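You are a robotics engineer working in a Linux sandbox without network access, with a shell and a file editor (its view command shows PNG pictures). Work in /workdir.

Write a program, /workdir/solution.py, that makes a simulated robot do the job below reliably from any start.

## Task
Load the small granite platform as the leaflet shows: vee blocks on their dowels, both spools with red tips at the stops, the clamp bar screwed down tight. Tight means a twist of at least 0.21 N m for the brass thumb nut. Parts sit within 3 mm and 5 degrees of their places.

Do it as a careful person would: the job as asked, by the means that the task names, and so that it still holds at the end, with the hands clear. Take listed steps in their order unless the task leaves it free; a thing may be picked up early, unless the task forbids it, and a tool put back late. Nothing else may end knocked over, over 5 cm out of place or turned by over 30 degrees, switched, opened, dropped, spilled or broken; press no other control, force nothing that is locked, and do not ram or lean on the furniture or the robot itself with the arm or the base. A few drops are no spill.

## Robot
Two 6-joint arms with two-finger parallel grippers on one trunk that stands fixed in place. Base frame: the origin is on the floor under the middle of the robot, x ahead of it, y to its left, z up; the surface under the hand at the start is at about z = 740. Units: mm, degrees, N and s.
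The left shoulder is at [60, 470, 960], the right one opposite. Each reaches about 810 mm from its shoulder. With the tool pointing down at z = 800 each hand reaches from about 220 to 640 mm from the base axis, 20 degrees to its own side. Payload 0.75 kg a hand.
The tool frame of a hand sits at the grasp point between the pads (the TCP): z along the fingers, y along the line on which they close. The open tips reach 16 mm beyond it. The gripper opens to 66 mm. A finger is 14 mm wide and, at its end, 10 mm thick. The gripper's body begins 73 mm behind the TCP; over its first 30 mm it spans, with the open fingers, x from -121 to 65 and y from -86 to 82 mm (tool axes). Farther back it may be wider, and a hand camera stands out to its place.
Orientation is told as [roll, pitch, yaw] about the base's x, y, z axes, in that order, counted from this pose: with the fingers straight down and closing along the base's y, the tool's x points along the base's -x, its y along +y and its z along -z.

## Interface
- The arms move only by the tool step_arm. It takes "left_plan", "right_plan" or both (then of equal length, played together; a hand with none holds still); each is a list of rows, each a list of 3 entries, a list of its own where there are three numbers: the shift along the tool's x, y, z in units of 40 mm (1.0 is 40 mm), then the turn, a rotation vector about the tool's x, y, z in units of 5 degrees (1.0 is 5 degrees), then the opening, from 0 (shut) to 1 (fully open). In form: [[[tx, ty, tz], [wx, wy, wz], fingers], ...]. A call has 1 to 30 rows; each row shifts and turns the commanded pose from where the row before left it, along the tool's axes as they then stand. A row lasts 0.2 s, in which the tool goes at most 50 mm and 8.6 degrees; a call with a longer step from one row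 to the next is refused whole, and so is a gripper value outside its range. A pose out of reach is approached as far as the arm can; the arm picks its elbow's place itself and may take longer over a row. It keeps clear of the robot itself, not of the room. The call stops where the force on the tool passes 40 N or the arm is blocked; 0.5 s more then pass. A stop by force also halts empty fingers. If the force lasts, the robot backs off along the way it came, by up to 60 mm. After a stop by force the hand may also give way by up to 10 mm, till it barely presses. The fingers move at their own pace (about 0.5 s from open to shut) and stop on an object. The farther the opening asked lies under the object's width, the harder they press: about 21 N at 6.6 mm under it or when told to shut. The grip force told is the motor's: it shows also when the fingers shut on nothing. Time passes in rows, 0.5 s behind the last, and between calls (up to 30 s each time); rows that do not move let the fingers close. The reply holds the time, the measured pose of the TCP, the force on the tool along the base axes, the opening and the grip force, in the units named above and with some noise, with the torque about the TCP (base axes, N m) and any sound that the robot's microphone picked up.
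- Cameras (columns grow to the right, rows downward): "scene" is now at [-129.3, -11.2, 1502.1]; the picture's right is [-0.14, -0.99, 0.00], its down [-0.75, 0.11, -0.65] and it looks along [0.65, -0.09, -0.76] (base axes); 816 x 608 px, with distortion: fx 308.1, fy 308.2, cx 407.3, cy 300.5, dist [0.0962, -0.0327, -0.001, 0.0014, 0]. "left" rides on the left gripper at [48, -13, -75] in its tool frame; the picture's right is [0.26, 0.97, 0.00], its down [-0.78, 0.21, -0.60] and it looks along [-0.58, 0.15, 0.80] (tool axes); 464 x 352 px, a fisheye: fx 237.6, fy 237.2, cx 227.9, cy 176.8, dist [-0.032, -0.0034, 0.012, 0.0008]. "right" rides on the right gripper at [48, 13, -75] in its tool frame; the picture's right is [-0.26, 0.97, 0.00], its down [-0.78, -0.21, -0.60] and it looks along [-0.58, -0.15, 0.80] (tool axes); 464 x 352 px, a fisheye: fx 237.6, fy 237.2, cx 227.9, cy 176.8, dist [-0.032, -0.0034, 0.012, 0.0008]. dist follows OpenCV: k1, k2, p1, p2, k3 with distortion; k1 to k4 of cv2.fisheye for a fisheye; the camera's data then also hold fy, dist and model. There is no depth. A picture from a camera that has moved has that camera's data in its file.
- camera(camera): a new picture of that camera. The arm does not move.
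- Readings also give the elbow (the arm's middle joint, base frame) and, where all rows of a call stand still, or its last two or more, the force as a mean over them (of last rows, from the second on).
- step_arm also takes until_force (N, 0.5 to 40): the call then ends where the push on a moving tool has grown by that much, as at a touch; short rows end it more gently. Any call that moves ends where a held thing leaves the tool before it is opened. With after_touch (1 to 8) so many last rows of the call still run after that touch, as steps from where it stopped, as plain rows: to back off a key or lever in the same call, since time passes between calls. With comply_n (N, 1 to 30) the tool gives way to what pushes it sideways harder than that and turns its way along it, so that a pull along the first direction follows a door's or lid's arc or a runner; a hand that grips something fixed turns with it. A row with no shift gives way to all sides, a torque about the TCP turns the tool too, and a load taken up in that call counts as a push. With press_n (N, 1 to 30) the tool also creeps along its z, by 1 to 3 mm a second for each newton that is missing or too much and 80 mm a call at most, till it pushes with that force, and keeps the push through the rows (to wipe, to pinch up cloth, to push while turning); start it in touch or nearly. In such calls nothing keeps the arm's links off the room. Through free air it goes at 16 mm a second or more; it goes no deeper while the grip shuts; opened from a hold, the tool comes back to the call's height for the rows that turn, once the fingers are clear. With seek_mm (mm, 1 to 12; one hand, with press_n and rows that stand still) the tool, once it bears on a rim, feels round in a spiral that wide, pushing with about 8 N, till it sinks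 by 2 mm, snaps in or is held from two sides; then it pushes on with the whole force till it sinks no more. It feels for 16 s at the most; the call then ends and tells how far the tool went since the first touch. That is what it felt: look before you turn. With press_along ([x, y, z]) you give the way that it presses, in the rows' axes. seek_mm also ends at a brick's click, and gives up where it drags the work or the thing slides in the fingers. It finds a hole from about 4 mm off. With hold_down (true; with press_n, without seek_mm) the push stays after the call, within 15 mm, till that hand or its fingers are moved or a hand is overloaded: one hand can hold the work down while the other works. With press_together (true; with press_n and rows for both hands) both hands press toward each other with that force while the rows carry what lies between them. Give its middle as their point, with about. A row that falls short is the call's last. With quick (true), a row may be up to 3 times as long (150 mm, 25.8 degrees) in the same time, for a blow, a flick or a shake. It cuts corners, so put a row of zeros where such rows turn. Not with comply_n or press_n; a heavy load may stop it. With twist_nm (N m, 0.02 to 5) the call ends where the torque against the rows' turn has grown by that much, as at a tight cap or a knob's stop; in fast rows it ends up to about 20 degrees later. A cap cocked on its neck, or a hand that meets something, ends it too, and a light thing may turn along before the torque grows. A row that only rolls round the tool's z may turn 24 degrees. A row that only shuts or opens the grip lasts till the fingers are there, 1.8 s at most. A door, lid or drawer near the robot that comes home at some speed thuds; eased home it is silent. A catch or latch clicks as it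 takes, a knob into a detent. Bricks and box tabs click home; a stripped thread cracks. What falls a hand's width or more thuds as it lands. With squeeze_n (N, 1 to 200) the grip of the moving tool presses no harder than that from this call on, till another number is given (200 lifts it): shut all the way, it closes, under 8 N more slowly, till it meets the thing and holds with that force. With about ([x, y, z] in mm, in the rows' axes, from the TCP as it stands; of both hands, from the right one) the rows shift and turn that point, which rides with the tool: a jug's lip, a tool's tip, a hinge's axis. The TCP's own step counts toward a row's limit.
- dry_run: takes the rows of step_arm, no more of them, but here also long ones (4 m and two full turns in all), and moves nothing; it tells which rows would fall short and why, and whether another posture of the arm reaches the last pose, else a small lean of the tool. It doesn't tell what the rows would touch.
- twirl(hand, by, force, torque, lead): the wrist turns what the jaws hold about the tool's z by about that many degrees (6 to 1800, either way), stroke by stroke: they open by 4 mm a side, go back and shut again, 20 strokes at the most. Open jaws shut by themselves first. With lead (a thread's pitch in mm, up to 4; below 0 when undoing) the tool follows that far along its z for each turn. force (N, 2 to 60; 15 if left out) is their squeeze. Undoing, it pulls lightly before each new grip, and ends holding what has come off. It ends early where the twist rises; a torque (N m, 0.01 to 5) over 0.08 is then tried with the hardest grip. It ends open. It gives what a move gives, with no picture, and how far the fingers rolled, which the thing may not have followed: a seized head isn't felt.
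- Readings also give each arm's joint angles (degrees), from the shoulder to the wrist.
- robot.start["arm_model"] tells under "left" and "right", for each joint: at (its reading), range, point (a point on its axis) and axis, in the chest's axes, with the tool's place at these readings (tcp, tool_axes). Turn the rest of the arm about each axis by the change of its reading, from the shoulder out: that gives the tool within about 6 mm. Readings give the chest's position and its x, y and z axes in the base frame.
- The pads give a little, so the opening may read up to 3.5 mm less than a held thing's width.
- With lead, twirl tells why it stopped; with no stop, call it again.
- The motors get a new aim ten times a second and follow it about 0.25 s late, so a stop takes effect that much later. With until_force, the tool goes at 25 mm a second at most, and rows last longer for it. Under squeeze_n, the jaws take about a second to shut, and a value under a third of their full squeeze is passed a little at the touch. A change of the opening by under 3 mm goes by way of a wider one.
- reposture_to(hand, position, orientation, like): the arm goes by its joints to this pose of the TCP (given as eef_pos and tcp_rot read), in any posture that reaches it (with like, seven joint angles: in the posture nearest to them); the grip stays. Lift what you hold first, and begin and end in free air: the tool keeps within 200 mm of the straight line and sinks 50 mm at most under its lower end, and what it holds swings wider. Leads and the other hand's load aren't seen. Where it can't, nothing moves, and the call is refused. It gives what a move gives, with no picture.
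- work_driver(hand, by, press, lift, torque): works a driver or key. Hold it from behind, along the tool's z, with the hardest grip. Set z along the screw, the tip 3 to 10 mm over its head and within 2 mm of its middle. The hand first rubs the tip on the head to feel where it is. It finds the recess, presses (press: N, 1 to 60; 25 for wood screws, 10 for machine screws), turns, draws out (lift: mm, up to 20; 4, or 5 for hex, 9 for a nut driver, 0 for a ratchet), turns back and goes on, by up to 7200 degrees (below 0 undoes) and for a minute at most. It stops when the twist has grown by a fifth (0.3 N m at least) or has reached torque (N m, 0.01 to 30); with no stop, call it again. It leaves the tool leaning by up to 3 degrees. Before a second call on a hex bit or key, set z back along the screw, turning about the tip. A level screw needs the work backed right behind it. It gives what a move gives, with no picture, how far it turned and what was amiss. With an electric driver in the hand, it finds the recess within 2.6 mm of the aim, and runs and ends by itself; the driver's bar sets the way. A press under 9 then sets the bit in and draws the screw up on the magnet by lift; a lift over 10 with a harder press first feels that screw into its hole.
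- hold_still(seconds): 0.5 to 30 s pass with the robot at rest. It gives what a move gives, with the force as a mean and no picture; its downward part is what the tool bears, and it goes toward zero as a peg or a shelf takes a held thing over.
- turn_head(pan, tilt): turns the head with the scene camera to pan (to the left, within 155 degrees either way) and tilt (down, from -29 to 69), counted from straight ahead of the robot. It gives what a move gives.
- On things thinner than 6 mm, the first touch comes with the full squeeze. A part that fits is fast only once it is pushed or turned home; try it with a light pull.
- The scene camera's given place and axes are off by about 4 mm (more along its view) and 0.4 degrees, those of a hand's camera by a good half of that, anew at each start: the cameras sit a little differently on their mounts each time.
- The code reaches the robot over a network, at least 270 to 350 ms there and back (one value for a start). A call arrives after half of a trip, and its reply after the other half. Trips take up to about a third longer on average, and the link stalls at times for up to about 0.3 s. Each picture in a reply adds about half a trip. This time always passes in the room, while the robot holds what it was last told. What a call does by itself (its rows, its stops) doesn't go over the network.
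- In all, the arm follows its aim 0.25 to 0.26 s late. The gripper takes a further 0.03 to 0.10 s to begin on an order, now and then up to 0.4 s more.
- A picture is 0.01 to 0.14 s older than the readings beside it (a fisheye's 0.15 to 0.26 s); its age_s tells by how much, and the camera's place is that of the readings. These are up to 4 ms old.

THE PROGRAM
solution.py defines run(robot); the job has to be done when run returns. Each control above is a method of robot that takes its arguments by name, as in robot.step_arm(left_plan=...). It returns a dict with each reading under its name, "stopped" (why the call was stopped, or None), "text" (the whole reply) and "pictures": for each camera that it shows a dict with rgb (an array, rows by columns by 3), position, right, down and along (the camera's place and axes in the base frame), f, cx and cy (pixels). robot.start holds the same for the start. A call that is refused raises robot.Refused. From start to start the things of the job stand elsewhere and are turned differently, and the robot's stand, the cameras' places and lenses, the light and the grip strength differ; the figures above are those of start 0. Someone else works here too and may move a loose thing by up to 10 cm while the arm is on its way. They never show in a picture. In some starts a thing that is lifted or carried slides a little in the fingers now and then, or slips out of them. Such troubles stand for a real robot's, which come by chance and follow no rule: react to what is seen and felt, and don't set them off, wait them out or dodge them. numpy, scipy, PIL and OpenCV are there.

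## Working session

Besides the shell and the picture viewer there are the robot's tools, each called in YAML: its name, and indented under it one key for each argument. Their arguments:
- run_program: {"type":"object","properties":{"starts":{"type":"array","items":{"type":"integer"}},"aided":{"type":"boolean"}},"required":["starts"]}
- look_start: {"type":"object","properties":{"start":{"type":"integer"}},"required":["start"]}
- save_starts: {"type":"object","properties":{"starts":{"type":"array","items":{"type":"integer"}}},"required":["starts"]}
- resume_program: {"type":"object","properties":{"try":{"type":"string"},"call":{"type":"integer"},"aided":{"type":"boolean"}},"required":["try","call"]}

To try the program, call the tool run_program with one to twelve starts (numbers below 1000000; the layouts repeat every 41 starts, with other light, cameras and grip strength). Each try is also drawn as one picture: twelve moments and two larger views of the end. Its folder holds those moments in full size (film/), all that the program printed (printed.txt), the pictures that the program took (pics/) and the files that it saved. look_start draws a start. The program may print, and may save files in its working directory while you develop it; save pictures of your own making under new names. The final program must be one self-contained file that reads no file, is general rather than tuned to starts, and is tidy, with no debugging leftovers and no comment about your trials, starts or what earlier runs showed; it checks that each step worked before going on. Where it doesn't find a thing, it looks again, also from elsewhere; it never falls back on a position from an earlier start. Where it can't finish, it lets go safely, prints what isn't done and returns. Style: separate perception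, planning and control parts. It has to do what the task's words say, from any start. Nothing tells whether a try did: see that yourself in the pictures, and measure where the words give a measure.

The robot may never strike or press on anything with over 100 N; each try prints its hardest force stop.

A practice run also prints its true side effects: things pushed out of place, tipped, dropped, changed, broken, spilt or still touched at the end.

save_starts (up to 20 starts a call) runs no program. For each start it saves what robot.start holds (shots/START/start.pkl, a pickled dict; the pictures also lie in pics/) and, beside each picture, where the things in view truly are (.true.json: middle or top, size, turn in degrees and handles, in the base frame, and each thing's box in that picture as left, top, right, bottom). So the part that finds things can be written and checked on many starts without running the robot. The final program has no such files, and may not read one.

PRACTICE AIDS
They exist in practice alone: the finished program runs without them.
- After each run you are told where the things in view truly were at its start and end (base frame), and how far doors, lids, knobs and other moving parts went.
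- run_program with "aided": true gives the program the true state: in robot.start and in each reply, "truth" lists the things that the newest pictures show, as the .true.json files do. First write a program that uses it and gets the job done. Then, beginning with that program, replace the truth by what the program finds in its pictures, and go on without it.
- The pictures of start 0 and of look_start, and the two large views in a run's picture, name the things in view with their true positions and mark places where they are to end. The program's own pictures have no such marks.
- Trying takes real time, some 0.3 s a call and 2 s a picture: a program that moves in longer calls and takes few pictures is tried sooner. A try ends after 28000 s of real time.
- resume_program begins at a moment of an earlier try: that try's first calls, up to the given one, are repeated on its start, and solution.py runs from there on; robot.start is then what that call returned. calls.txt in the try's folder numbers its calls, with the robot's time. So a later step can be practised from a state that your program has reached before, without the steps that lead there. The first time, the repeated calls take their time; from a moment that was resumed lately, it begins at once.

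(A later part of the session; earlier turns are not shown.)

```bash
cd /workdir; cat src/e_skills.py
```

```text
def get_ready(hand):
    """Park an empty hand and find how its camera sits on it."""
    first = Picture(hand.link.robot.start['pictures'][hand.side])
    told = inv(first.pose) @ hand.read_pose
    hand.free_move(hand.parking, 34)
    mounts = [find_mount(picture, picture.pose @ told, hand.opening) for picture in (first, hand.link.picture(hand.side))]
    mounts = [mount for mount in mounts if mount is not None] or [told]
    hand.calibration = Calibration(hand.model, told, np.mean(mounts, axis=0))


def look_at(hand, point, distance, heading=None, tilt=0.0):
    """Take a picture of a point; None if there is no place to see it from."""
    tool = plan_view(hand, Obstacles.of(hand.room), point, distance, heading, tilt)
    if tool is None:
        return None
    hand.fingers = FULL_OPENING
    hand.travel(hand.joints(tool))
    return hand.look()


def calibrate(hand):
    middle = hand.room.platform[:3, 3]
    outward = np.arctan2(*(middle - hand.model.shoulder)[1::-1])
    for distance, swing, tilt in ((270, -35, 30), (260, 40, 40), (230, 0, 10)):
        sight = look_at(hand, middle, distance, outward + rad(swing), rad(tilt))
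        found = sight is not None and sight.locate_hand()
        note('calibrate', hand.side, found, deg(hand.calibration.errors[:6]), hand.calibration.errors[6:12])
    if not hand.calibration.views:
        raise Setback(f'the {hand.side} hand does not see the platform')


def width_fits(hand, width):
    return width - 5.5 < hand.opening < width + 3


def pick(hand, leg):
    """Grip a part and lift it."""
    part, kind, width = leg.part, leg.part.kind, leg.part.kind.widths[leg.grip]
    twin = inv(part.pose) @ leg.pose_at(leg.start)
    grip = twin @ kind.grips[leg.grip]
    hand.travel(hand.joints(backed_off(part.pose @ grip, 45)))
    hand.set_fingers(width + 2 * leg.start.gap)
    lean = 6 if part.on_platform else 1
    for distance, spread in ((20, [4, 4, 3, lean, lean, 4]), (0, [2, 2, 2, 0.7 * lean, 0.7 * lean, 2])):
        fit = hand.look().measure(part, spread)
        moved = offset(fit.pose, part.pose)
        note('pick', kind.name, distance, 'share', round(fit.share, 2), fit.count, moved[:3], deg(moved[3:]), fit.doubt[:3])
        if fit.share < kind.least_share or fit.count < 20:
            raise Setback(f'the {kind.name} is not where it was')
        part.pose = fit.pose
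        hand.settle(backed_off(part.pose @ grip, distance), 2.0 if distance else 1.3)
    hand.held = inv(hand.tool) @ part.pose @ twin
    hand.held = shift(0, -carry(hand.held @ kind.grips[leg.grip], PAD)[1], 0) @ hand.held
    hand.gripped = hand.held
    hand.close_on(width)
    note('gripped', hand.opening, 'of', width, hand.reading('grasp_force'))
    if not width_fits(hand, width):
        raise Setback(f'the grip on the {kind.name} is not as planned')
    hand.part = part
    hand.room.loose.remove(part)
    hand.free_move(hand.joints(shift(0, 0, leg.start.rise) @ hand.tool), 6)
    check_hold(hand)
    hand.gripped = hand.held


def check_hold(hand):
    """See how the part sits in the fingers; gives the picture."""
    sight = hand.look()
    held, slid = sight.measure_held(hand.part.kind, hand.gripped) if hand.opening > 8 else (None, True)
    if held is None:
        raise Setback(f'the {hand.part.kind.name} is not in the fingers')
    moved = untwist(shift(-PAD) @ held @ inv(hand.held) @ shift(PAD))
    note('  held', hand.opening, 'SLID' * slid, 'moved', moved[:3], deg(moved[3:]), 'F', hand.reading('ft_force'))
    hand.held, hand.gripped = held, held if slid else hand.gripped
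    return sight


def locate_held(hand, lasting):
    """The held part's pose in the room, measured against the platform."""
    sight = check_hold(hand)
    if not sight.locate_hand(lasting):
        note('  platform not seen')
    return sight.tool @ hand.held


def draw_back(hand):
    """Move the fingers back and up, as far as the arm allows."""
    tools = np.array([backed_off(hand.tool, distance) for distance in (2, 5, 10, 18, 30, 45)])
    q, left = hand.calibration.joints(tools)
    if ((left > 3) & (hand.model.leeway(q) > rad(-1))).all():
        hand.play(list(q))
    else:
        hand.follow(raised(hand.calibration, hand.q, hand.tool[2, 3] + 40), 8)


def let_go(hand, gap):
    """Open the fingers, draw back, and put the part on the list of loose ones."""
    part = hand.part
    part.pose, hand.part = hand.tool @ hand.held, None
    hand.room.loose.append(part)
    hand.relax()
    hand.set_fingers(hand.opening + 1 + 2 * gap)
    draw_back(hand)
    return part


def lay_down(hand, pose, seen=True):
    """Set the held part on the table; with `seen` false it is not known how it sits in the fingers."""
    hand.travel(hand.joints(shift(0, 0, 22) @ pose @ inv(hand.held)))
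    if seen:
        check_hold(hand)
        hand.settle(shift(0, 0, 8) @ pose @ inv(hand.held), 2.5)
    tool = pose @ inv(hand.held)
    hand.take_stock()
    for z in np.arange(2 if seen else 17, -14, -3):
        hand.glide([shift(0, 0, z + 1.5) @ tool, shift(0, 0, z) @ tool])
        note('  lower', z, round(hand.tool[2, 3] - tool[2, 3], 1), hand.reading('ft_force'))
        if hand.tool[2, 3] - tool[2, 3] > z + 3.5:
            break
    return let_go(hand, 6.5)


def come_free(hand):
    """After a setback: draw back from whatever the hand is at, and lay down what it holds."""
    if hand.opening < 8:
        hand.part = None
    if hand.part is None:
        if Obstacles.of(hand.room).clearance(hand.tool, *hand.skin()) < 15:
            hand.relax()
            hand.set_fingers(max(hand.fingers, hand.opening + 8))
            draw_back(hand)
        return
    hand.follow(raised(hand.calibration, hand.q, hand.tool[2, 3] + 30), 6)
    held = hand.look().measure_held(hand.part.kind, hand.gripped)[0]
    if held is not None:
        hand.held = hand.gripped = held
    lay_down(hand, plan_lay_down(hand), held is not None)


def line_up(hand, aim, tolerance, reach):
    """Bring the held part to a pose in free air, by sight; its points up to `reach` from its middle count."""
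    for _ in range(5):
        hand.nudge(aim @ inv(hand.held), hand.held[:3, 3])
        off = offset(locate_held(hand, True), aim)
        note('  line up', off[:3], deg(off[3:]))
        if norm(off[:2]) + 0.5 * reach * abs(off[5]) < tolerance and abs(off[2]) + reach * norm(off[3:5]) < 3.5:
            break


def seen_off(hand, pose):
    """How far the held part is from a pose, by sight, while it may be touching something."""
    local = hand.calibration.local
    off = offset(locate_held(hand, False), pose)
    hand.calibration.local = local
    note('  seen', off[:3], deg(off[3:]), hand.reading('ft_force'))
    return off


DOWN = np.array([0, 0, -1.0])
NUDGES = [(0, 0)] * 2 + [(1.5, 0), (-1.5, 0), (0, 1.5), (0, -1.5), (0, 0)]


def wiggle(hand, tool, radius, force):
    """Two turns round a pose and back to it, pushing down lightly."""
    shares = np.r_[np.linspace(0.4, 1, 5), np.ones(10), 0.5, 0]
    hand.glide([shift(level(k * np.pi / 4) * radius * share) @ tool for k, share in enumerate(shares)], keenness=25,
               pushes=[DOWN * force * min(1, (k + 1) / 3) for k in range(len(shares))])


def thread_on(hand, pose, rise, reach):
    """Work the held part's holes, `reach` from its middle, over pins that end `rise` above its seat.

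    Gives the tool's pose at the seat. A part that has one hole on its pin is not lifted, for it would wedge.
    """
    force = 2.0 if reach > 50 else 4.0
    for x, y in NUDGES:
        aim = shift(x, y, 0) @ pose
        line_up(hand, shift(0, 0, rise + 6) @ aim, 1.3, reach)
        hand.take_stock()
        tool, height = aim @ inv(hand.held), rise - 1.5
        hand.glide([shift(0, 0, rise + z) @ tool for z in (4, 2, 0.5, -1)])
        for attempt, radius in enumerate((1.3, 2.0, 2.6, 1.6, 2.2, 3.0, 1.6, 3.0)):
            wiggle(hand, shift(0, 0, height) @ tool, radius, force)
            off = seen_off(hand, aim)
            low, high = off[2] + np.array([-1, 1]) * abs(reach * np.cross(off[3:], pose[:3, 0])[2])
            if high < rise - 3.5 and norm(off[:2]) < 3:
                return tool
            if low > rise - 6 and (attempt > 1 or norm(off[:2]) > 3.5):
                break
            height -= np.clip(low - rise + 2, 0, 2)
            tool = shift(*(-0.5 * off[:2]), 0) @ turned_about(tool, turn(2, -0.5 * off[5] * (reach > 0)), pose[:3, 3])
        else:
            break
        hand.glide([shift(0, 0, z) @ tool for z in np.linspace(min(off[2], rise) + 2, rise + 8, 4)])
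    raise Setback(f'the {hand.part.kind.name} does not go on')


def bring_over(hand, pose, height):
    """Carry the held part to a height above a pose on the platform."""
    hand.travel(hand.joints(shift(0, 0, height) @ pose @ inv(hand.held)))
    locate_held(hand, True)
    tool = pose @ inv(hand.held)
    if Obstacles.of(hand.room).gaps(tool, hand_skin(hand.side, hand.opening + 4)[0]).min() < 0:
        raise Setback(f'the {hand.part.kind.name} has slid too far in the fingers')


def seat_on_pins(hand, seat, pose):
    """Set a vee block on its dowels or the bar on its studs."""
    bring_over(hand, pose, seat.rise + 18)
    tool = thread_on(hand, pose, seat.rise, 22 if seat.kind is VEE else STUD_Y)
    for height in np.arange(seat.rise - 12, 0, -10):
        wiggle(hand, shift(0, 0, height) @ tool, 0.6, 3)
    hand.glide([shift(0, 0, z) @ tool for z in (1, 0, 0)], pushes=[DOWN * force for force in (3, 2, 1)])
    return let_go(hand, 3.5)


def seat_spool(hand, seat, pose):
    """Lay a spool in its vee blocks and slide it up to the stop."""
    ahead, across = hand.room.platform[:3, :2].T
    short = shift(-4 * ahead) @ pose
    bring_over(hand, short, seat.rise + 15)
    line_up(hand, shift(0, 0, 7) @ short, 1.8, 50)
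    hand.take_stock()
    tool = pose @ inv(hand.held)
    hand.glide([shift(-4 * ahead) @ shift(0, 0, z) @ tool for z in (5, 3, 1.5, 0.5, 0)])
    tool = shift(-0.7 * (seen_off(hand, pose)[:3] @ across) * across) @ tool
    for force in (2, 4, 7):
        hand.glide([shift(x * ahead) @ tool for x in (-2, -1, 0, 1, 1)],
                   pushes=[(ahead * force + DOWN * 0.5) * share for share in (0, 0.3, 0.6, 1, 1)])
        if seen_off(hand, pose)[:3] @ ahead > -0.7:
            break
    return let_go(hand, 3.5)


def start_nut(hand, seat, pose):
    """Set a nut on its stud and give it a first turn before letting go."""
    bring_over(hand, pose, seat.rise + 18)
    tool = shift(0, 0, THREAD_START) @ thread_on(hand, pose, seat.rise, 0)
    tools = plan_first_turn(hand, tool, pose[:3, 3])
    hand.glide(tools, pushes=[DOWN * 3] * len(tools))
    off = seen_off(hand, pose)
    if off[2] > THREAD_START + 2.5 or norm(off[:2]) > 2.2:
        raise Setback('the nut has not caught on its stud')
    return let_go(hand, 4.5)


def nut_height(hand, nut, seat):
    """How far a nut on its stud is above the bar, by sight."""
    sight = hand.look()
    sight.locate_hand(False)
    height = nut.pose[2, 3] - seat[2, 3]
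    fit = sight.measure(nut, [0.7, 0.7, 2.5, 0.3, 0.3, 0.3], [shift(0, 0, height + dz) @ seat for dz in (0, -3, 3)])
    off = offset(fit.pose, seat)
    note('  nut', round(fit.share, 2), fit.count, off[:3], 'expected', round(height, 1))
    if fit.share < 0.4 or norm(off[:2]) > 3:
        raise Setback('the nut is not on its stud')
    nut.pose = shift(0, 0, off[2]) @ seat
    return off[2]


def stroke(hand, tools, skip, push):
    """Grip the nut, sweep, let go and sweep back; tells whether the nut held the hand up on the way."""
    goals = [hand.joints(tool) for tool in tools]
    order = list(range(skip, len(goals) - 1, skip)) + [len(goals) - 1]
    rows = hand.finger_rows(0) + [row for k in order for row in hand.rows_to(goals[k], push=DOWN * push, stride=2.5)]
    rows += hand.finger_rows(NUT_OPENING)
    rows += [row for k in list(range(len(goals) - 4, 0, -3)) + [0] for row in hand.rows_to(goals[k], stride=2.8)]
    stopped = hand.send(rows, quick=True, twist_nm=0.2)
    if stopped and hand.opening < NUT_OPENING - 6:
        hand.fingers = 0.0
    return stopped


def nut_torque(hand):
    """The twist with which a nut resists being turned clockwise."""
    torque, axis = hand.reading('ft_torque'), hand.tool[:3, 2]
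    note('  torque', round(torque[2], 2), round(torque @ axis / axis[2], 2), hand.opening, hand.reading('ft_force'))
    return torque[2]


def wring(hand, seat):
    """Turn the gripped nut on in small steps; gives the greatest twist that was felt."""
    start, most = hand.tool, 0.0
    for angle in rad(np.arange(0, 22, 2)):
        hand.glide([turned_about(start, turn(2, -angle), seat[:3, 3])], keenness=25)
        most = max(most, nut_torque(hand))
        note('     at', deg(offset(hand.tool, start)[5]).round(1), offset(hand.tool, start)[:3])
        if most > 0.4 or hand.opening < 26:
            break
    return most


def screw_down(hand, nut, sweep):
    """Turn a nut down its stud, stroke by stroke, until it is tight."""
    seat = shift(nut.pose[0, 3], nut.pose[1, 3], PLATE_Z + BAR_TOP)
    feed = PITCH * STROKE_STEP / (2 * np.pi) * np.arange(len(sweep))
    hand.travel(hand.joints(backed_off(nut.pose @ sweep[0], 45)))
    hand.set_fingers(NUT_OPENING)
    hand.look().locate_hand()
    hand.settle(backed_off(nut.pose @ sweep[0], 18), 2.5)
    for count in range(int(18 / feed[-1])):
        if count % 3 == 0:
            nut_height(hand, nut, seat)
        height = max(nut.pose[2, 3] - seat[2, 3], 0)
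        tools = [shift(0, 0, max(height - down, 0)) @ seat @ grip for down, grip in zip(feed, sweep)]
        hand.settle(tools[0], 2.2)
        hand.take_stock()
        stopped = stroke(hand, tools, 1 if height < 1.5 else 2, 2.0 * (count < 2))
        nut.pose = shift(0, 0, max(height - feed[-1], 0)) @ seat
        if stopped:
            note('stroke', count, stopped, round(height, 1))
            twist_felt = wring(hand, seat) if width_fits(hand, 30) else 0.0
            hand.relax()
            hand.set_fingers(NUT_OPENING)
            here = int(np.argmax([np.trace(tool[:3, :3].T @ hand.tool[:3, :3]) for tool in tools]))
            if twist_felt > 0.33 and nut_height(hand, nut, seat) < 2:
                hand.glide([backed_off(tools[here], d) for d in (5, 10, 18, 30, 45)])
                return
            hand.glide(tools[here::-1])
    raise Setback('the nut does not get tight')
```

```bash
cd /workdir; cat src/a_geometry.py
```

```text
"""Load the granite platform: four vee blocks, two spools, the clamp bar and two thumb nuts.

Units are mm and radians unless a name says otherwise; poses are 4 x 4 matrices.
The file has five parts: models, perception, planning, control and the job itself.
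"""
import functools
import heapq
import itertools

import cv2
import numpy as np
from scipy.spatial import ConvexHull
from scipy.spatial.transform import Rotation

inv = np.linalg.inv
norm = np.linalg.norm
rad = np.radians
deg = np.degrees


class Setback(Exception):
    """A step did not work out; the job looks again and plans anew."""


# ======================================================================================
# Models: poses, the shapes of the things, the arm
# ======================================================================================

def frame(rotation=None, position=(0, 0, 0)):
    pose = np.eye(4)
    if rotation is not None:
        pose[:3, :3] = rotation
    pose[:3, 3] = position
    return pose


def shift(*position):
    return frame(None, np.ravel(position))


def turn(axis, angle):
    """The pose that turns about the x, y or z axis (0, 1, 2)."""
    i, j = (axis + 1) % 3, (axis + 2) % 3
    pose = np.eye(4)
    pose[i, i] = pose[j, j] = np.cos(angle)
    pose[j, i] = np.sin(angle)
    pose[i, j] = -pose[j, i]
    return pose


def twist(vector):
    """The pose with a shift (first three numbers) and a rotation vector (last three)."""
    return frame(Rotation.from_rotvec(vector[3:]).as_matrix(), vector[:3])


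def untwist(pose):
    return np.r_[pose[:3, 3], Rotation.from_matrix(pose[:3, :3]).as_rotvec()]


def carry(pose, points):
    return np.asarray(points, float) @ pose[:3, :3].T + pose[:3, 3]


def unit(vectors):
    return vectors / np.maximum(norm(vectors, axis=-1, keepdims=True), 1e-12)


def least_turn(a, b):
    """The smallest rotation that takes direction a to direction b."""
    axis = np.cross(a, b)
    return twist(np.r_[0, 0, 0, unit(axis) * np.arctan2(norm(axis), np.dot(a, b))])


def turned_about(pose, rotation, point):
    return shift(point) @ rotation @ shift(-np.asarray(point)) @ pose


def offset(pose, aim):
    """How far a pose is shifted and turned from an aim, in the room's axes."""
    return untwist(shift(-aim[:3, 3]) @ pose @ inv(aim) @ shift(aim[:3, 3]))


def between(a, b, count):
    """Poses on the straight way from a (left out) to b."""
    step = untwist(inv(a) @ b)
    return [a @ twist(step * k / count) for k in range(1, count + 1)]


def box(x0, x1, y0, y1, z0, z1):
    return np.array([(x, y, z) for x in (x0, x1) for y in (y0, y1) for z in (z0, z1)], float)


def cylinder(x, y, radius, z0, z1, sides=20):
    angles = np.arange(sides) * 2 * np.pi / sides
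    return np.array([(x + radius * np.cos(a), y + radius * np.sin(a), z) for z in (z0, z1) for a in angles])


class Solid:
    """A convex piece of one paint."""

    def __init__(self, corners, paint):
        self.corners, self.paint = np.asarray(corners, float), paint
        hull = ConvexHull(self.corners)
        _, first, face = np.unique(hull.equations.round(5) + 0.0, axis=0, return_index=True, return_inverse=True)
        face = face.ravel()
        self.planes = hull.equations[first]
        self.edges = np.array([(tri[(k + 1) % 3], tri[(k + 2) % 3], face[i], face[near[k]])
                               for i, (tri, near) in enumerate(zip(hull.simplices, hull.neighbors))
                               for k in range(3) if face[i] < face[near[k]]])
        self.middle = self.corners.mean(0)
        self.radius = norm(self.corners - self.middle, axis=1).max()


class Shape:
    """A rigid thing made of convex pieces."""

    def __init__(self, pieces):
        self.solids = [Solid(corners, paint) for corners, paint in pieces]
        self.corners = np.concatenate([s.corners for s in self.solids])
        self.ends = np.concatenate([s.corners[s.edges[:, :2]] for s in self.solids])
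        self.faces = np.concatenate([s.planes[s.edges[:, 2:]] for s in self.solids])
        owner = np.concatenate([[i] * len(s.edges) for i, s in enumerate(self.solids)])
        self.inside = np.array([s.middle for s in self.solids])[owner]
        self.paints = np.array([s.paint for s in self.solids])[owner]


TABLE_Z = 740.0
PLATE_Z = TABLE_Z + 68      # the platform's frame lies in the middle of the plate's top
POCKET_Z = TABLE_Z + 13     # the floor of the pallet's pockets
SLOT = 38.0                 # the vee blocks stand this far from the middle, along x and y
DOWEL_TOP = 14.0
STUD_Y, POST_TOP, STUD_TOP = 88.0, 46.5, 72.0
STOP_X = 52.0
SPOOL_X, SPOOL_AXIS_Z = 1.5, 32.4
BAR_TOP = 58.2
PITCH, THREAD_START = 1.25, 8.3     # a nut runs down its stud from this height over the bar
STAND = (-600, 186, -700, 700, 0, 840)      # the robot's own table, in the base frame


def platform_pieces():
    """As the cameras see them, with their broken edges."""
    pieces = [(box(-89.8, 89.8, -149.6, 149.6, -62, -12.4), 'granite'),
              (box(-67.6, 67.6, -114.5, 114.5, -12.4, -0.2), 'side'),
              (box(-67.6, 67.6, -114.5, 114.5, -0.2, 0), 'plate')]
    for b in (-1, 1):
        pieces += [(cylinder(0, b * STUD_Y, 8, 0, POST_TOP), 'post'),
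                   (cylinder(0, b * STUD_Y, 3.9, POST_TOP, STUD_TOP - 0.2, 12), 'stud'),
                   (box(STOP_X, 63.2, b * SLOT - 6, b * SLOT + 6, 0, 34.6), 'black')]
        for a in (-1, 1):
            pieces.append((cylinder(a * 55.9, b * 102.9, 4.7, 0, 3.1, 10), 'black'))
            pieces += [(cylinder(a * SLOT, b * (SLOT + d), 3.3, 0, 12.4, 8), 'dowel') for d in (-22, 22)]
    return pieces


def vee_shape():
    """Long side along x, origin in the middle of the underside."""
    pieces = [(box(-28.8, 28.8, -8.7, 8.7, 0, 10.3), 'blue')]
    for s in (-1, 1):
        horn = [(0, 5), (16, 5), (16, 30), (12.7, 30), (0, 17)]
        pieces += [([(s * x, y, z) for x, z in horn for y in (-8.7, 8.7)], 'blue'),
                   (cylinder(s * 22, 0, 3.4, 10.3, 10.32, 12), 'hole')]
    return Shape(pieces)


def spool_shape():
    """Axis along z, red tip up, origin in the middle."""
    steps = [(-49.3, -24.3, 11, 'steel'), (-24.3, -13.7, 9.6, 'steel'), (-13.7, 13.7, 11, 'steel'),
             (13.7, 24, 9.6, 'red'), (24, 41, 11, 'steel'), (41, 49.2, 11, 'red')]
    return Shape([(cylinder(0, 0, r, z0, z1), paint) for z0, z1, r, paint in steps])


def bar_shape():
    """Long side along x, origin under the middle of the pad."""
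    return Shape([(box(-99.7, 99.7, -10.8, 10.8, 3, 15), 'orange'), (box(-60, 60, -9, 9, 0, 3), 'pad')]
                 + [(cylinder(s * STUD_Y, 0, 4.6, 15, 15.02, 14), 'hole') for s in (-1, 1)])


def nut_shape():
    """Axis along z, origin under the hub."""
    return Shape([(cylinder(0, 0, 14.8, 4.8, 17, 28), 'brass'), (cylinder(0, 0, 8, 0, 4.8), 'brass'),
                  (cylinder(0, 0, 4.3, 17, 17.02, 14), 'hole')])


def finger_pieces(grow=0.0):
    """The finger on the tool's +y side with the gripper shut."""
    g = grow
    tip = [(x, y, 15.4 + g) for x in (8.4 + g, -1.5 - g) for y in (-g, 1 + g)]
    tip += [(x, y, -38.6) for x in (19 + g, -20.8 - g) for y in (4.9 - g, 22 + g)]
    outline = [(19.5 + (8.7 + g) * np.cos(a), -50.5 + (8.7 + g) * np.sin(a)) for a in rad(np.arange(-90, 61, 30))]
    outline += [(19 + g, -38.6), (-20.8 - g, -38.6), (-26 - g, -53), (-23 - g, -59.5)]
    root = [(x, y, z) for x, z in outline for y in ((15.4 - z) * 0.09 - g, 24.7 + g)]
    return [np.array(tip), np.array(root), box(-20 - g, 20 + g, 7 - g, 24.7 + g, -76, -59.5)]


def finger_shapes(grow):
    return {s: Shape([(corners * [1, s, 1], 'finger') for corners in finger_pieces(grow)]) for s in (-1, 1)}


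PLATFORM = Shape(platform_pieces())
PALLET = Shape([(box(-75, 75, -35, 35, 0, 35), 'pallet')])
LEAFLET = Shape([(box(0, 3, -210, 210, 0, 305), 'paper')])
LEAFLET_LEAN = rad(30)
FINGER_COVER = finger_shapes(1.0)
FULL_OPENING = 66.0
PAD = np.array([3.0, 0.0, 8.0])     # the middle between the pads, in the tool frame
TIP = np.array([3.4, 0.0, 15.4])    # the middle between the fingers' ends
EYE = np.array([48.0, 0.0, -75.0])  # about where the hand's camera is


class Kind:
    """A sort of loose part.

    `rests` are the turns in which it lies still, the most useful first; `twins` the turns that leave it the same.
    `bulk` lists boxes and (with a seventh entry) cylinders round it. Each of `pinches` is a place between the pads,
    how far behind the fingertips it is, the line on which they close, the width there and a cost.
    """

    def __init__(self, name, shape, paint, rests, twins, bulk, pinches):
        self.name, self.shape, self.paint, self.bulk = name, shape, paint, bulk
        self.twins, self.round = np.array(twins), len(twins) > 2
        self.least_share = 0.42 if self.round else 0.55
        self.middle = (shape.corners.min(0) + shape.corners.max(0)) / 2
        self.radius = norm(shape.corners - self.middle, axis=1).max()
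        self.mark = np.mean([s.middle for s in shape.solids if s.paint == paint], axis=0)
        self.rests = [self.resting(rest) for rest in rests]
        grips = []
        for place, depth, line, width, cost in pinches:
            across = unit(np.cross(line, [0, 0, -1.0]))
            square = frame(np.c_[across, line, np.cross(across, line)], place)
            grips += [(square @ turn(1, angle) @ shift([0, 0, depth] - TIP), width, cost)
                      for angle in rad(np.arange(0, 360, 5))]
        self.grips, self.widths, costs = (np.array(column) for column in zip(*grips))
        eyes = self.grips[:, :3, :3] @ EYE + self.grips[:, :3, 3]
        away = norm(eyes - np.clip(eyes, shape.corners.min(0), shape.corners.max(0)), axis=1)
        self.grip_costs = costs + (np.maximum(48 - away, 0) / 9) ** 2

    def resting(self, rotation):
        """The part, turned, with its middle over the origin and its lowest point at z = 0."""
        x, y, _ = carry(rotation, self.middle)
        return shift(-x, -y, -carry(rotation, self.shape.corners)[:, 2].min()) @ rotation


def level(angle):
    return np.array([np.cos(angle), np.sin(angle), 0.0])


UPRIGHT, ON_SIDE, UPSIDE_DOWN = np.eye(4), turn(0, np.pi / 2), turn(0, np.pi)
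HALF_TURNS = [turn(2, a) for a in (0, np.pi)]
ALL_TURNS = [turn(2, a) for a in rad(np.arange(0, 360, 15))]
VEE = Kind('vee block', vee_shape(), 'blue', [UPRIGHT, ON_SIDE, UPSIDE_DOWN], HALF_TURNS,
           [(-29, 29, -9, 9, 0, 10), (-16, 16, -9, 9, 0, 30)],
           [((0, 0, 24), 5, level(0), 32, 0.0), ((0, 0, 25), 2, level(0), 32, 0.6),
            ((0, 0, 12), 6, level(np.pi / 2), 18, 0.3)]
           + [((s * 11, 0, 19), 4, level(np.pi / 2), 18, 1.0) for s in (-1, 1)]
           + [((0, 0, 23), 4, level(s * np.arctan2(9, 16)), 36.7, 1.6) for s in (-1, 1)])
SPOOL = Kind('spool', spool_shape(), 'red', [turn(1, np.pi / 2), UPRIGHT, UPSIDE_DOWN], ALL_TURNS,
             [(-11, 11, -11, 11, -50, 50, True)],
             [((0, 0, z), 6.5, level(0), 22, abs(z) / 20) for z in (-7, 0, 7)])
BAR = Kind('clamp bar', bar_shape(), 'orange', [UPRIGHT, ON_SIDE, UPSIDE_DOWN], HALF_TURNS,
           [(-100, 100, -11, 11, 0, 15)],
           [((x, 0, 11), 6, level(np.pi / 2), 22, (x / 28) ** 2) for x in range(-50, 51, 10)])
NUT = Kind('thumb nut', nut_shape(), 'brass', [UPRIGHT, ON_SIDE, UPSIDE_DOWN], ALL_TURNS,
           [(-15, 15, -15, 15, 0, 17, True)], [((0, 0, 11), 3, level(0), 30, 0.0)])
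KINDS = (VEE, SPOOL, BAR, NUT)


class Part:
    """A part, where it was last seen, and other poses that would have looked much the same."""

    def __init__(self, kind, pose, lookalikes=()):
        self.kind, self.pose, self.lookalikes = kind, pose, list(lookalikes)

    @property
    def middle(self):
        return carry(self.pose, self.kind.middle)

    @property
    def mark(self):
        """The middle of its paint."""
        return carry(self.pose, self.kind.mark)

    @property
    def on_platform(self):
        return self.middle[2] > PLATE_Z - 4 and not (self.kind is SPOOL and abs(self.pose[2, 2]) > 0.9)


class Seat:
    """Where a part belongs on the platform; `rise` is how far above it the part is clear of its pins."""

    def __init__(self, name, kind, pose, rise):
        self.name, self.kind, self.pose, self.rise = name, kind, pose, rise

    @property
    def rests_on(self):
        """The seats that cannot be filled while this one is."""
        below = [seat for seat in SEATS if KINDS.index(seat.kind) < KINDS.index(self.kind)]
        return [seat for seat in below if self.kind is not SPOOL or seat.pose[1, 3] == self.pose[1, 3]]


SIDES = {'left': 1, 'right': -1}
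SEATS = ([Seat(f'{row} {side} vee block', VEE, shift(x, s * SLOT, 0) @ turn(2, np.pi / 2), DOWEL_TOP)
          for row, x in (('far', SLOT), ('near', -SLOT)) for side, s in SIDES.items()]
         + [Seat(f'{side} spool', SPOOL, shift(SPOOL_X, s * SLOT, SPOOL_AXIS_Z) @ turn(1, np.pi / 2), 14.0)
            for side, s in SIDES.items()]
         + [Seat('clamp bar', BAR, shift(0, 0, BAR_TOP - 15) @ turn(2, np.pi / 2), STUD_TOP - BAR_TOP + 12)]
         + [Seat(f'{side} thumb nut', NUT, shift(0, s * STUD_Y, BAR_TOP), STUD_TOP - BAR_TOP)
            for side, s in SIDES.items()])


@functools.lru_cache(maxsize=None)
def platform_with(seats):
    """The platform as one shape with the parts in some seats."""
    return Shape(platform_pieces() + [(carry(seat.pose, solid.corners), solid.paint) for seat in seats
                                      for solid in seat.kind.shape.solids if solid.paint != 'hole'])


class Room:
    """What stands where. All poses are in the base frame as the scene camera first had it."""

    def __init__(self, platform, leaflet):
        self.platform, self.leaflet, self.pallet = platform, leaflet, None
        self.loose, self.seated = [], {}

    def parts(self, without=None):
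        return [part for part in self.loose + list(self.seated.values()) if part is not without]

    @property
    def landmark(self):
        """The platform with the vee blocks that are on their dowels."""
        return platform_with(tuple(seat for seat in self.seated if seat.kind is VEE))

    def bodies(self, camera, without=None, without_loose=None, landmark=True):
        """The things' shapes with their poses in a camera's frame, but for one part or the loose ones of a kind."""
        parts = [part for part in self.loose if part.kind is not without_loose]
        parts += [part for part in self.seated.values() if landmark or part.kind is not VEE]
        things = [(part.kind.shape, part.pose) for part in parts if part is not without]
        things += [(PLATFORM, self.platform)] * landmark + [(PALLET, self.pallet)] * (self.pallet is not None)
        return [(shape, inv(camera) @ pose) for shape, pose in things]

    def in_work_area(self, point):
        """Whether a point is on this job's part of the table and in front of the leaflet."""
        x, y, _ = carry(inv(self.platform), point)
        depth, across, _ = carry(inv(self.leaflet), [point[0], point[1], TABLE_Z])
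        return -300 < x < 260 and abs(y) < 600 and (depth < 0 or abs(across) > 230)

    def floors(self, point, slack):
        """The heights of the level faces on which a part near a point may stand."""
        x, y, _ = np.abs(carry(inv(self.platform), point))
        on_slab, on_plate = max(x - 90, y - 150), max(x - 68, y - 115)
        return ([TABLE_Z] * int(on_slab > -slack) + [PLATE_Z] * int(on_plate < slack)
                + [PLATE_Z - 12] * int(on_slab < slack and on_plate > -slack))


class Kinematics:
    """One arm; the joints are waist, shoulder, elbow, forearm roll, wrist pitch and tool roll."""

    UPPER, CRANK, FORE, HAND = 300.0, 60.0, 300.0, 199.7
    LOW, HIGH = rad([-170, -95, 12, -168, 12, -168]), rad([170, 68.5, 160, 168, 118, 168])

    def __init__(self, side):
        self.sign = 1 if side == 'right' else -1
        self.shoulder = np.array([60.0, -470.0 * self.sign, 960.0])

    def from_reading(self, angles):
        s = self.sign
        return rad(np.array(angles, float)[[0, 1, 3, 4, 5, 6]]) * [s, 1, 1, s, 1, s]

    def chain(self, q):
        """The tool's pose, and a point and the direction of each joint's axis."""
        waist = shift(self.shoulder) @ turn(2, q[0])
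        elbow = waist @ turn(1, q[1]) @ shift(self.CRANK, 0, self.UPPER) @ turn(1, q[2])
        wrist = elbow @ shift(0, 0, self.FORE) @ turn(2, q[3])
        tool = wrist @ turn(1, q[4]) @ turn(2, q[5]) @ shift(0, 0, self.HAND)
        points = np.array([waist[:3, 3]] * 2 + [elbow[:3, 3]] + [wrist[:3, 3]] * 3)
        axes = np.array([waist[:3, 2], waist[:3, 1], waist[:3, 1], elbow[:3, 2], wrist[:3, 1], tool[:3, 2]])
        return tool, points, axes

    def pose(self, q):
        return self.chain(q)[0]

    def jacobian(self, q):
        """The tool's shift and turn, in its own axes, for each joint."""
        tool, points, axes = self.chain(q)
        return np.c_[np.cross(axes, tool[:3, 3] - points) @ tool[:3, :3], axes @ tool[:3, :3]].T

    def load(self, q, payload=0.0):
        """The torque of gravity on each joint in N m."""
        tool, points, axes = self.chain(q)
        elbow, wrist = points[2], points[3]
        masses = [(0.8, (points[1] + 2 * elbow) / 3, 2), (0.32, (2 * elbow + wrist) / 3, 3),
                  (0.41, 0.15 * elbow + 0.85 * wrist, 4), (0.12, wrist + 45 * tool[:3, 2], 5),
                  (0.75, carry(tool, [-25, 0, -100]), 6), (payload, tool[:3, 3], 6)]
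        torque = np.zeros(6)
        for mass, place, count in masses:
            arm = place - points[:count]
            torque[:count] += 9.81e-3 * mass * (arm[:, 0] * axes[:count, 1] - arm[:, 1] * axes[:count, 0])
        return torque

    def solve(self, poses):
        """Joint angles for one or many tool poses, and the reach that is left over in mm."""
        poses = np.asarray(poses)
        wrist = poses[..., :3, 3] - self.HAND * poses[..., :3, 2] - self.shoulder
        upper, crank = np.hypot(self.UPPER, self.CRANK), np.arctan2(self.CRANK, self.UPPER)
        span = norm(wrist, axis=-1)
        bend = np.arccos(np.clip((span ** 2 - upper ** 2 - self.FORE ** 2) / (2 * upper * self.FORE), -1, 1))
        waist = np.arctan2(wrist[..., 1], wrist[..., 0])
        lift = (np.arctan2(np.hypot(wrist[..., 0], wrist[..., 1]), wrist[..., 2])
                - np.arctan2(self.FORE * np.sin(bend), upper + self.FORE * np.cos(bend)))
        cw, sw, cf, sf = np.cos(waist), np.sin(waist), np.cos(lift + bend), np.sin(lift + bend)
        forearm = np.stack([np.stack([cw * cf, sw * cf, -sf], -1), np.stack([-sw, cw, 0 * cw], -1),
                            np.stack([cw * sf, sw * sf, cf], -1)], -2)
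        m = forearm @ poses[..., :3, :3]
        q = np.stack([waist, lift - crank, bend + crank, np.arctan2(m[..., 1, 2], m[..., 0, 2]),
                      np.arccos(np.clip(m[..., 2, 2], -1, 1)), np.arctan2(m[..., 2, 1], -m[..., 2, 0])], -1)
        return q, upper + self.FORE - span

    def leeway(self, q):
        """How far the joints are from their limits."""
        return np.minimum(q - self.LOW, self.HIGH - q).min(-1)
```

```bash
cd /workdir; cat src/c_planning.py
```

```text
# ======================================================================================
# Planning: obstacles, grips, ways of the arm
# ======================================================================================

def skin(corners, spacing):
    """Points all over a convex piece."""
    corners = np.asarray(corners, float)
    points = [corners]
    for a, b, c in corners[ConvexHull(corners).simplices]:
        n = int(2 * max(norm(a - b), norm(b - c), norm(c - a)) / spacing) + 1
        i, j = np.array([(i, j) for i in range(n + 1) for j in range(n + 1 - i)]).T[..., None] / n
        points.append(a + (b - a) * i + (c - a) * j)
    points = np.concatenate(points)
    _, first = np.unique((points / spacing).round(), axis=0, return_index=True)
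    return np.r_[corners, points[first]]


FINGER_SKIN = np.concatenate([skin(piece, spacing) for piece, spacing in zip(finger_pieces(), (4.5, 9, 12))])
BODY_SKIN = np.concatenate([skin(box(-22, 22, -86, 86, -103, -73), 11), skin(box(-121, -22, -24, 24, -135, -82), 11),
                            skin(box(-38, 38, -38, 38, -240, -103), 25)])
CAMERA_SKIN = skin([(x, y, z) for x, z in ((41, -80), (55, -70), (65, -84), (51, -95)) for y in (2, 26)], 7)


def hand_skin(side, opening):
    """Points on a hand in its tool frame, and the room to be left round each."""
    finger = FINGER_SKIN + [0, opening / 2, 0]
    points = np.concatenate([finger, finger * [1, -1, 1], BODY_SKIN, CAMERA_SKIN * [1, -SIDES[side], 1]])
    return points, np.interp(-points[:, 2], [-12, 20, 75, 130], [1.0, 1.8, 3, 7])


def part_skin(kind):
    return np.concatenate([skin(box(*bounds[:6]), 7) for bounds in kind.bulk])


class Obstacles:
    """Boxes and cylinders that the hands keep clear of."""

    def __init__(self, placed):
        self.placed = placed
        bounds = np.array([b[:6] for _, b in placed], float).reshape(-1, 3, 2)
        self.frames = np.array([inv(pose @ shift(b.mean(1))) for (pose, _), b in zip(placed, bounds)])
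        self.halves = (bounds[..., 1] - bounds[..., 0]) / 2
        self.round = np.array([len(b) > 6 for _, b in placed])

    @classmethod
    def of(cls, room, without=None):
        fixed = [(-2000, 2000, -2000, 2000, -400, -68), (-90, 90, -150, 150, -68, -12), (-68, 68, -115, 115, -12, 0)]
        for s in (-1, 1):
            y = s * STUD_Y
            fixed += [(-8, 8, y - 8, y + 8, 0, POST_TOP, True), (-4, 4, y - 4, y + 4, 0, STUD_TOP, True),
                      (STOP_X, 64, s * SLOT - 6, s * SLOT + 6, 0, 35)]
            fixed += [(x - 3, x + 3, s * d - 3, s * d + 3, 0, DOWEL_TOP, True) for x in (-SLOT, SLOT) for d in (16, 60)]
        placed = [(room.platform, bounds) for bounds in fixed]
        placed += [(room.leaflet, (-8, 60, -220, 220, -30, 315)), (np.eye(4), STAND)]
        placed += [(room.pallet, (-78, 78, -38, 38, 0, 35))] * (room.pallet is not None)
        return cls(placed + [(part.pose, bounds) for part in room.parts(without) for bounds in part.kind.bulk])

    def plus(self, pose, bulk):
        return Obstacles(self.placed + [(pose, bounds) for bounds in bulk])

    def distances(self, points, which=slice(None)):
        frames, halves = self.frames[which], self.halves[which]
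        local = np.abs(points @ frames[:, :3, :3].transpose(0, 2, 1) + frames[:, None, :3, 3])
        round_ = self.round[which]
        local[round_, :, 0], local[round_, :, 1] = np.hypot(local[round_, :, 0], local[round_, :, 1]), 0
        out = local - halves[:, None]
        most = np.maximum(np.maximum(out[..., 0], out[..., 1]), out[..., 2])
        np.maximum(out, 0, out=out)
        return np.sqrt(np.einsum('ijk,ijk->ij', out, out)) + np.minimum(most, 0)

    def gaps(self, pose, points):
        """The room, up to 25 mm, round each of the points that ride on a pose."""
        points = carry(pose, points)
        near = self.distances(points[::25]).min(1) < 60
        return self.distances(points, near).min(0, initial=25.0)

    def clearance(self, pose, points, margins):
        return (self.gaps(pose, points) - margins).min()


def effort(calibration, tools):
    """How awkward tool poses are for an arm; infinite where it cannot take them."""
    q, left = calibration.joints(tools)
    tilt = deg(np.arccos(np.clip(-tools[..., 2, 2], -1, 1)))
    leeway = deg(calibration.model.leeway(q))
    cost = (tilt / 50) ** 2 + np.maximum(0, 2.5 - left / 13) ** 2 + np.maximum(0, 1.1 - leeway / 16) ** 2
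    cost += 0.5 * np.maximum(0, 4 - leeway) ** 2
    return np.where((left > 4) & (leeway > 0.3) & (tilt < 72), cost, np.inf)


def backed_off(tool, distance):
    """The pose from which an empty hand comes in: back along the fingers and up."""
    return shift(unit(np.array([0, 0, 1.0]) - 1.5 * tool[:3, 2]) * distance) @ tool


class Station:
    """The ways in which one hand can grip a part at one pose, and lift it by `rise`.

    `gap` is the room on either side of the part between the open fingers.
    """

    def __init__(self, hand, kind, pose, rise, gap, obstacles, on_table=False):
        self.hand, self.kind, self.pose, self.rise, self.gap, self.obstacles = hand, kind, pose, rise, gap, obstacles
        twins = kind.twins
        if kind.round and abs(pose[2, 2]) < 0.9:
            pose = pose @ turn(2, np.arctan2(-pose[2, 0], pose[2, 1]))
            twins = twins[::12] if on_table else twins
        self.poses = pose @ twins
        self.tools = self.poses[:, None] @ kind.grips
        self.costs = np.full(self.tools.shape[:2], np.inf)
        down = self.tools[..., 2, 2] < -0.3
        tools = self.tools[down]
        self.costs[down] = (effort(hand.calibration, tools) + effort(hand.calibration, shift(0, 0, rise) @ tools)) / 2
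        self.checked = np.zeros(self.costs.shape, bool)
        self.with_part = None

    def confirm(self, grip):
        """Whether the cheapest way with this grip is known to be clear; if it is not known, it is checked."""
        way = self.costs[:, grip].argmin(), grip
        if self.checked[way]:
            return True
        self.checked[way] = True
        self.with_part = self.with_part or self.obstacles.plus(self.pose, self.kind.bulk)
        points, margins = hand_skin(self.hand.side, self.kind.widths[grip] + 2 * self.gap)
        tool, room = self.tools[way], 3.0
        for distance in (0, 12, 26, 45):
            room = min(room, (self.with_part.gaps(backed_off(tool, distance), points) / margins).min())
            if room < 0.6:
                break
        reachable = room >= 0.6 and np.isfinite(effort(self.hand.calibration, backed_off(tool, 45)))
        self.costs[way] += 0.4 * (3 - room) ** 2 + 15 * max(1 - room, 0) if reachable else np.inf
        return False


class Leg:
    """One carry by one hand, from a station to another one."""

    def __init__(self, part, start, end, seat):
        self.part, self.start, self.end, self.seat, self.hand = part, start, end, seat, start.hand
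        self.grip = 0

    def cost(self):
        costs = self.start.costs.min(0) + self.end.costs.min(0) + self.part.kind.grip_costs
        self.grip = costs.argmin()
        return costs[self.grip]

    def confirm(self):
        return self.end.confirm(self.grip) and self.start.confirm(self.grip)

    def pose_at(self, station):
        return station.poses[station.costs[:, self.grip].argmin()]


def free_places(room, kind, obstacles, rests):
    """Poses on the open table at which a part may be laid down to be gripped anew, each with a cost."""
    x0, y0, _ = room.platform[:3, 3]
    spots = grid_of(x0 + np.arange(-205, 40, 24.0), y0 + np.arange(-336, 400, 24.0), TABLE_Z + 25)
    spots = spots[obstacles.distances(spots, slice(1, None)).min(0) > 40]
    chance, points, places = np.random.default_rng(len(spots)), part_skin(kind)[::3], []
    for k in chance.integers(len(spots), size=600 if len(spots) else 0):
        rest = rests[chance.integers(len(rests))]
        pose = shift(spots[k, 0], spots[k, 1], TABLE_Z) @ turn(2, chance.uniform(-np.pi, np.pi)) @ rest
        placed = carry(pose, points)
        gap = obstacles.distances(placed, slice(1, None)).min()
        edge = min(placed[:, 0].min() - (x0 - 270), placed[:, 1].min() - (y0 - 410))
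        if gap > 22 and edge > 25:
            rolls = kind.round and abs(pose[2, 2]) < 0.9
            places.append((pose, 25 / gap + (25 + 60 * rolls) / edge + 1.0 * rolls * abs(pose[1, 2])))
    return places[:260]


def rise_of(part):
    """How far a part has to be lifted to be free of what it lies in."""
    if part.on_platform:
        return 32.0
    return 30.0 if part.kind is SPOOL and abs(part.pose[2, 2]) > 0.9 else 15.0


def pick_stations(room, hands, part, shun):
    """Both hands' ways to grip a loose part; `shun` lists grips that failed, which are then thought less of."""
    obstacles = Obstacles.of(room, without=part)
    gap = 4.5 if part.on_platform else 6.5
    stations = [Station(hand, part.kind, part.pose, rise_of(part), gap, obstacles) for hand in hands]
    for station in stations:
        for hand, kind, tool in shun:
            if hand is station.hand and kind is part.kind:
                alike = np.einsum('...ij,ij', station.tools[..., :3, :3], tool[:3, :3]) > 2.9
                station.costs += 1.5 * (alike & (norm(station.tools[..., :3, 3] - tool[:3, 3], axis=-1) < 40))
    return stations


def table_stations(room, hands, parts, rests):
    """For each free place on the table, its cost and both hands' ways to grip a part there."""
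    kind, obstacles = parts[0].kind, Obstacles.of(room, without=parts[0] if len(parts) == 1 else None)
    return [(cost, [Station(hand, kind, pose, 15.0, 6.5, obstacles, True) for hand in hands])
            for pose, cost in free_places(room, kind, obstacles, rests)]


def plan_carry(room, hands, parts, seat, shun=(), reluctance=0.0):
    """The first leg of the easiest way to bring one of the parts to a seat, directly or by way of the table."""
    kind, target = seat.kind, room.platform @ seat.pose
    routes = [(part, pick_stations(room, hands, part, shun),
               [Station(hand, kind, target, seat.rise + 4, 3.5, Obstacles.of(room, without=part)) for hand in hands])
              for part in parts]
    options = [(0.0, [Leg(part, start, end, seat)]) for part, starts, ends in routes for start, end in zip(starts, ends)]
    direct = cheapest(options)
    if direct is not None and direct.total < 2.5 + reluctance:
        return direct
    for cost, stops in table_stations(room, hands, parts, kind.rests[:1]):
        options += [(0.7 + reluctance + cost, [Leg(part, start, stops[i], None), Leg(part, stops[j], end, seat)])
                    for part, starts, ends in routes for i, start in enumerate(starts) for j, end in enumerate(ends)]
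    return cheapest(options) or plan_clearing(room, hands, parts[0], shun)


def plan_clearing(room, hands, part, shun=()):
    """A leg that brings a part to the open table, lying as usefully as it can."""
    starts = pick_stations(room, hands, part, shun)
    for rest in part.kind.rests[:1 if part.kind is SPOOL else 2]:
        leg = cheapest([(cost, [Leg(part, start, stop, None)])
                        for cost, stops in table_stations(room, hands, [part], [rest]) for start, stop in zip(starts, stops)])
        if leg is not None:
            return leg
    raise Setback(f'no grip on the {part.kind.name} was found')


def plan_lay_down(hand):
    """A pose on the open table for the held part, however it sits in the fingers."""
    kind, obstacles = hand.part.kind, Obstacles.of(hand.room)
    points, margins = hand_skin(hand.side, hand.opening + 12)
    hanging = tool_pose([0, 0, 0]) @ hand.held
    hanging[2, 3] -= min(carry(hanging, kind.shape.corners)[:, 2].min(), -TIP[2] - 4)
    for rest in kind.rests[:1 if kind is SPOOL else 2] + [hanging]:
        places = free_places(hand.room, kind, obstacles, [rest])
        poses = [(pose @ twin, cost) for pose, cost in places for twin in (kind.twins[:1] if rest is hanging else kind.twins)]
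        tools = np.array([pose for pose, _ in poses]).reshape(-1, 4, 4) @ inv(hand.held)
        costs = (effort(hand.calibration, tools) + [cost for _, cost in poses]
                 + norm(tools[:, :3, 3] - hand.tool[:3, 3], axis=1) / 300)
        for k in np.argsort(costs)[:150]:
            if costs[k] < 8 and min(obstacles.clearance(backed_off(tools[k], d), points, margins) for d in (0, 20, 45)) > 0:
                return poses[k][0]
    raise Setback(f'there is no place to lay the {kind.name} down')


def plan_first_turn(hand, tool, stud):
    """Poses that turn a held nut clockwise about its stud, as far as the arm has room for."""
    obstacles, tools = Obstacles.of(hand.room), [tool]
    for angle in rad(np.arange(6, 91, 6)):
        turned = turned_about(tool, turn(2, -angle), stud)
        q, left = hand.calibration.joints(turned)
        if left < 16 or hand.model.leeway(q) < rad(3) or obstacles.clearance(turned, *hand_skin(hand.side, NUT_OPENING)) < 1:
            break
        tools.append(turned)
    return tools


STROKE_STEP = rad(6)
NUT_OPENING = 40.0


def plan_strokes(room, hands, nut):
    """The hand that can sweep widest round a nut on its stud, and its poses, clockwise, in the nut's frame."""
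    obstacles, seat = Obstacles.of(room, without=nut), shift(nut.pose[0, 3], nut.pose[1, 3], PLATE_Z + BAR_TOP)
    headings = np.array([turn(2, -angle) for angle in np.arange(0, 2 * np.pi - 1e-6, STROKE_STEP)])
    best = (0.0, None, None)
    for hand in hands:
        points, margins = hand_skin(hand.side, NUT_OPENING)
        for tilt in range(-55, 56, 5):
            sweep = headings @ NUT.grips[tilt // 5]
            q, left = hand.calibration.joints(seat @ sweep)
            free = (left > 20) & (hand.model.leeway(q) > rad(4))
            free[free] = [obstacles.clearance(tool, points, margins) > 0.5 for tool in seat @ sweep[free]]
            smooth = free & np.roll(free, -1) & (np.abs(np.roll(q, -1, 0) - q).max(1) < 3.5 * STROKE_STEP)
            for first in np.nonzero(smooth)[0]:
                count = np.r_[np.roll(smooth, -first)[:30], False].argmin()
                merit = count * (1 - (tilt / 75) ** 2) + 0.01 * np.roll(left, -first)[:count + 1].min()
                if count >= 4 and merit > best[0]:
                    best = merit, hand, np.roll(sweep, -first, 0)[:count + 1]
    if best[1] is None:
        raise Setback('no hand has room to turn the nut')
    return best[1:]


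def cheapest(options):
    """The first leg of the cheapest option; an option's grips are checked for room only when it is in the lead."""
    queue = [(0.0, k) for k in range(len(options))]
    for _ in range(60000):
        if not queue:
            break
        bound, k = heapq.heappop(queue)
        extra, legs = options[k]
        cost = extra + sum(leg.cost() for leg in legs)
        if cost <= bound + 1e-9 and all(leg.confirm() for leg in legs[::-1]):
            legs[0].total = cost
            return legs[0]
        if np.isfinite(cost):
            heapq.heappush(queue, (cost, k))
    return None


def tool_pose(position, tilt=0.0, heading=0.0, roll=0.0):
    """The fingers point down, leaning by `tilt` toward `heading`."""
    return shift(position) @ turn(2, heading) @ turn(1, -tilt) @ turn(2, roll) @ turn(1, np.pi)


def plan_view(hand, obstacles, point, distance, heading=None, tilt=0.0):
    """A pose from which the hand's camera sees a point clear of the open fingers, as near as can be to a wish."""
    model = hand.calibration.model
    outward = np.arctan2(*(point - model.shoulder)[1::-1])
    heading = outward if heading is None else heading
    spot = inv(hand.calibration.mount)[:3, 3] + distance * unit(np.array([-0.3, 0.15 * SIDES[hand.side], 1]))
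    wishes = np.array([(t, outward + h, r) for t in rad(np.arange(0, 56, 8)) for h in rad(np.arange(-90, 91, 15))
                       for r in rad([-40, 0, 40])])
    tools = np.array([tool_pose(point, *wish) @ shift(-spot) for wish in wishes])
    costs = effort(hand.calibration, tools) + (wishes[:, 1] - heading) ** 2 + 4 * (wishes[:, 0] - tilt) ** 2
    costs += 0.3 * np.abs(wishes[:, 2])
    for k in np.argsort(costs)[:80]:
        if np.isfinite(costs[k]) and obstacles.clearance(tools[k], *hand_skin(hand.side, FULL_OPENING)) > 14:
            return tools[k]
    return None


def raised(calibration, q, height):
    """The joints with the tool lifted to a height, and drawn in as far as the arm's length calls for."""
    model, tool = calibration.model, calibration.tool(q)
    tool = shift(0, 0, max(height - tool[2, 3], 0)) @ tool
    wrist = carry(tool, [0, 0, -model.HAND]) - model.shoulder
    out = norm(wrist[:2])
    spare = np.sqrt(max(592 ** 2 - wrist[2] ** 2, 1)) - out
    lifted = calibration.joints(shift(*(wrist[:2] / out * min(spare, 0)), 0) @ tool)[0]
    if abs(lifted[3] - q[3]) > rad(25):     # a nearly straight wrist would whip round
        lifted[3:] = q[3:]
    return np.clip(lifted, model.LOW + rad(3), model.HIGH - rad(3))


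def way_room(calibration, obstacles, waypoints, points, margins, least):
    """By how much a way keeps its distance, unless it is under `least`; next to its ends less of it is asked."""
    tools = []
    for a, b in zip(waypoints, waypoints[1:]):
        count = int(np.abs((b - a) * [650, 650, 500, 250, 250, 130]).max() / 14) + 1
        tools += [calibration.tool(a + (b - a) * k / count) for k in range(count)]
    tools.append(calibration.tool(waypoints[-1]))
    first, last = (obstacles.clearance(tools[k], points, margins) for k in (0, -1))
    gone = np.r_[0, np.cumsum(norm(np.diff([tool[:3, 3] for tool in tools], axis=0), axis=1))]
    asked = np.minimum(np.minimum(first + 0.12 * gone, last + 0.12 * (gone[-1] - gone)) - 3, 14)
    room = np.inf
    for k in np.argsort(np.arange(len(tools)) % 5, kind='stable'):
        room = min(room, obstacles.clearance(tools[k], points, margins) - asked[k])
        if room < least:
            break
    return room


def plan_way(hand, obstacles, start, goal, points, margins):
    """Joint waypoints from one posture to another, as low over the things in between as may be."""
    calibration, best = hand.calibration, (-4.0, None)
    ways = [[goal]]
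    for height in (800, 850, 890, 915, 940, 975, 1010):
        first, last = ([raised(calibration, q, height)] * int(calibration.tool(q)[2, 3] < height - 8) for q in (start, goal))
        ways += [way + [goal] for way in ([last, first, first + last] if first and last else [first + last]) if way]
        ways += [first + [hand.home] + last + [goal]] * (height > 950)
    for way in ways:
        room = way_room(calibration, obstacles, [start] + way, points, margins, best[0])
        if room >= 0:
            return way
        best = max(best, (room, way), key=lambda found: found[0])
    if best[1] is None:
        raise Setback(f'no clear way for the {hand.side} hand')
    return best[1]
```

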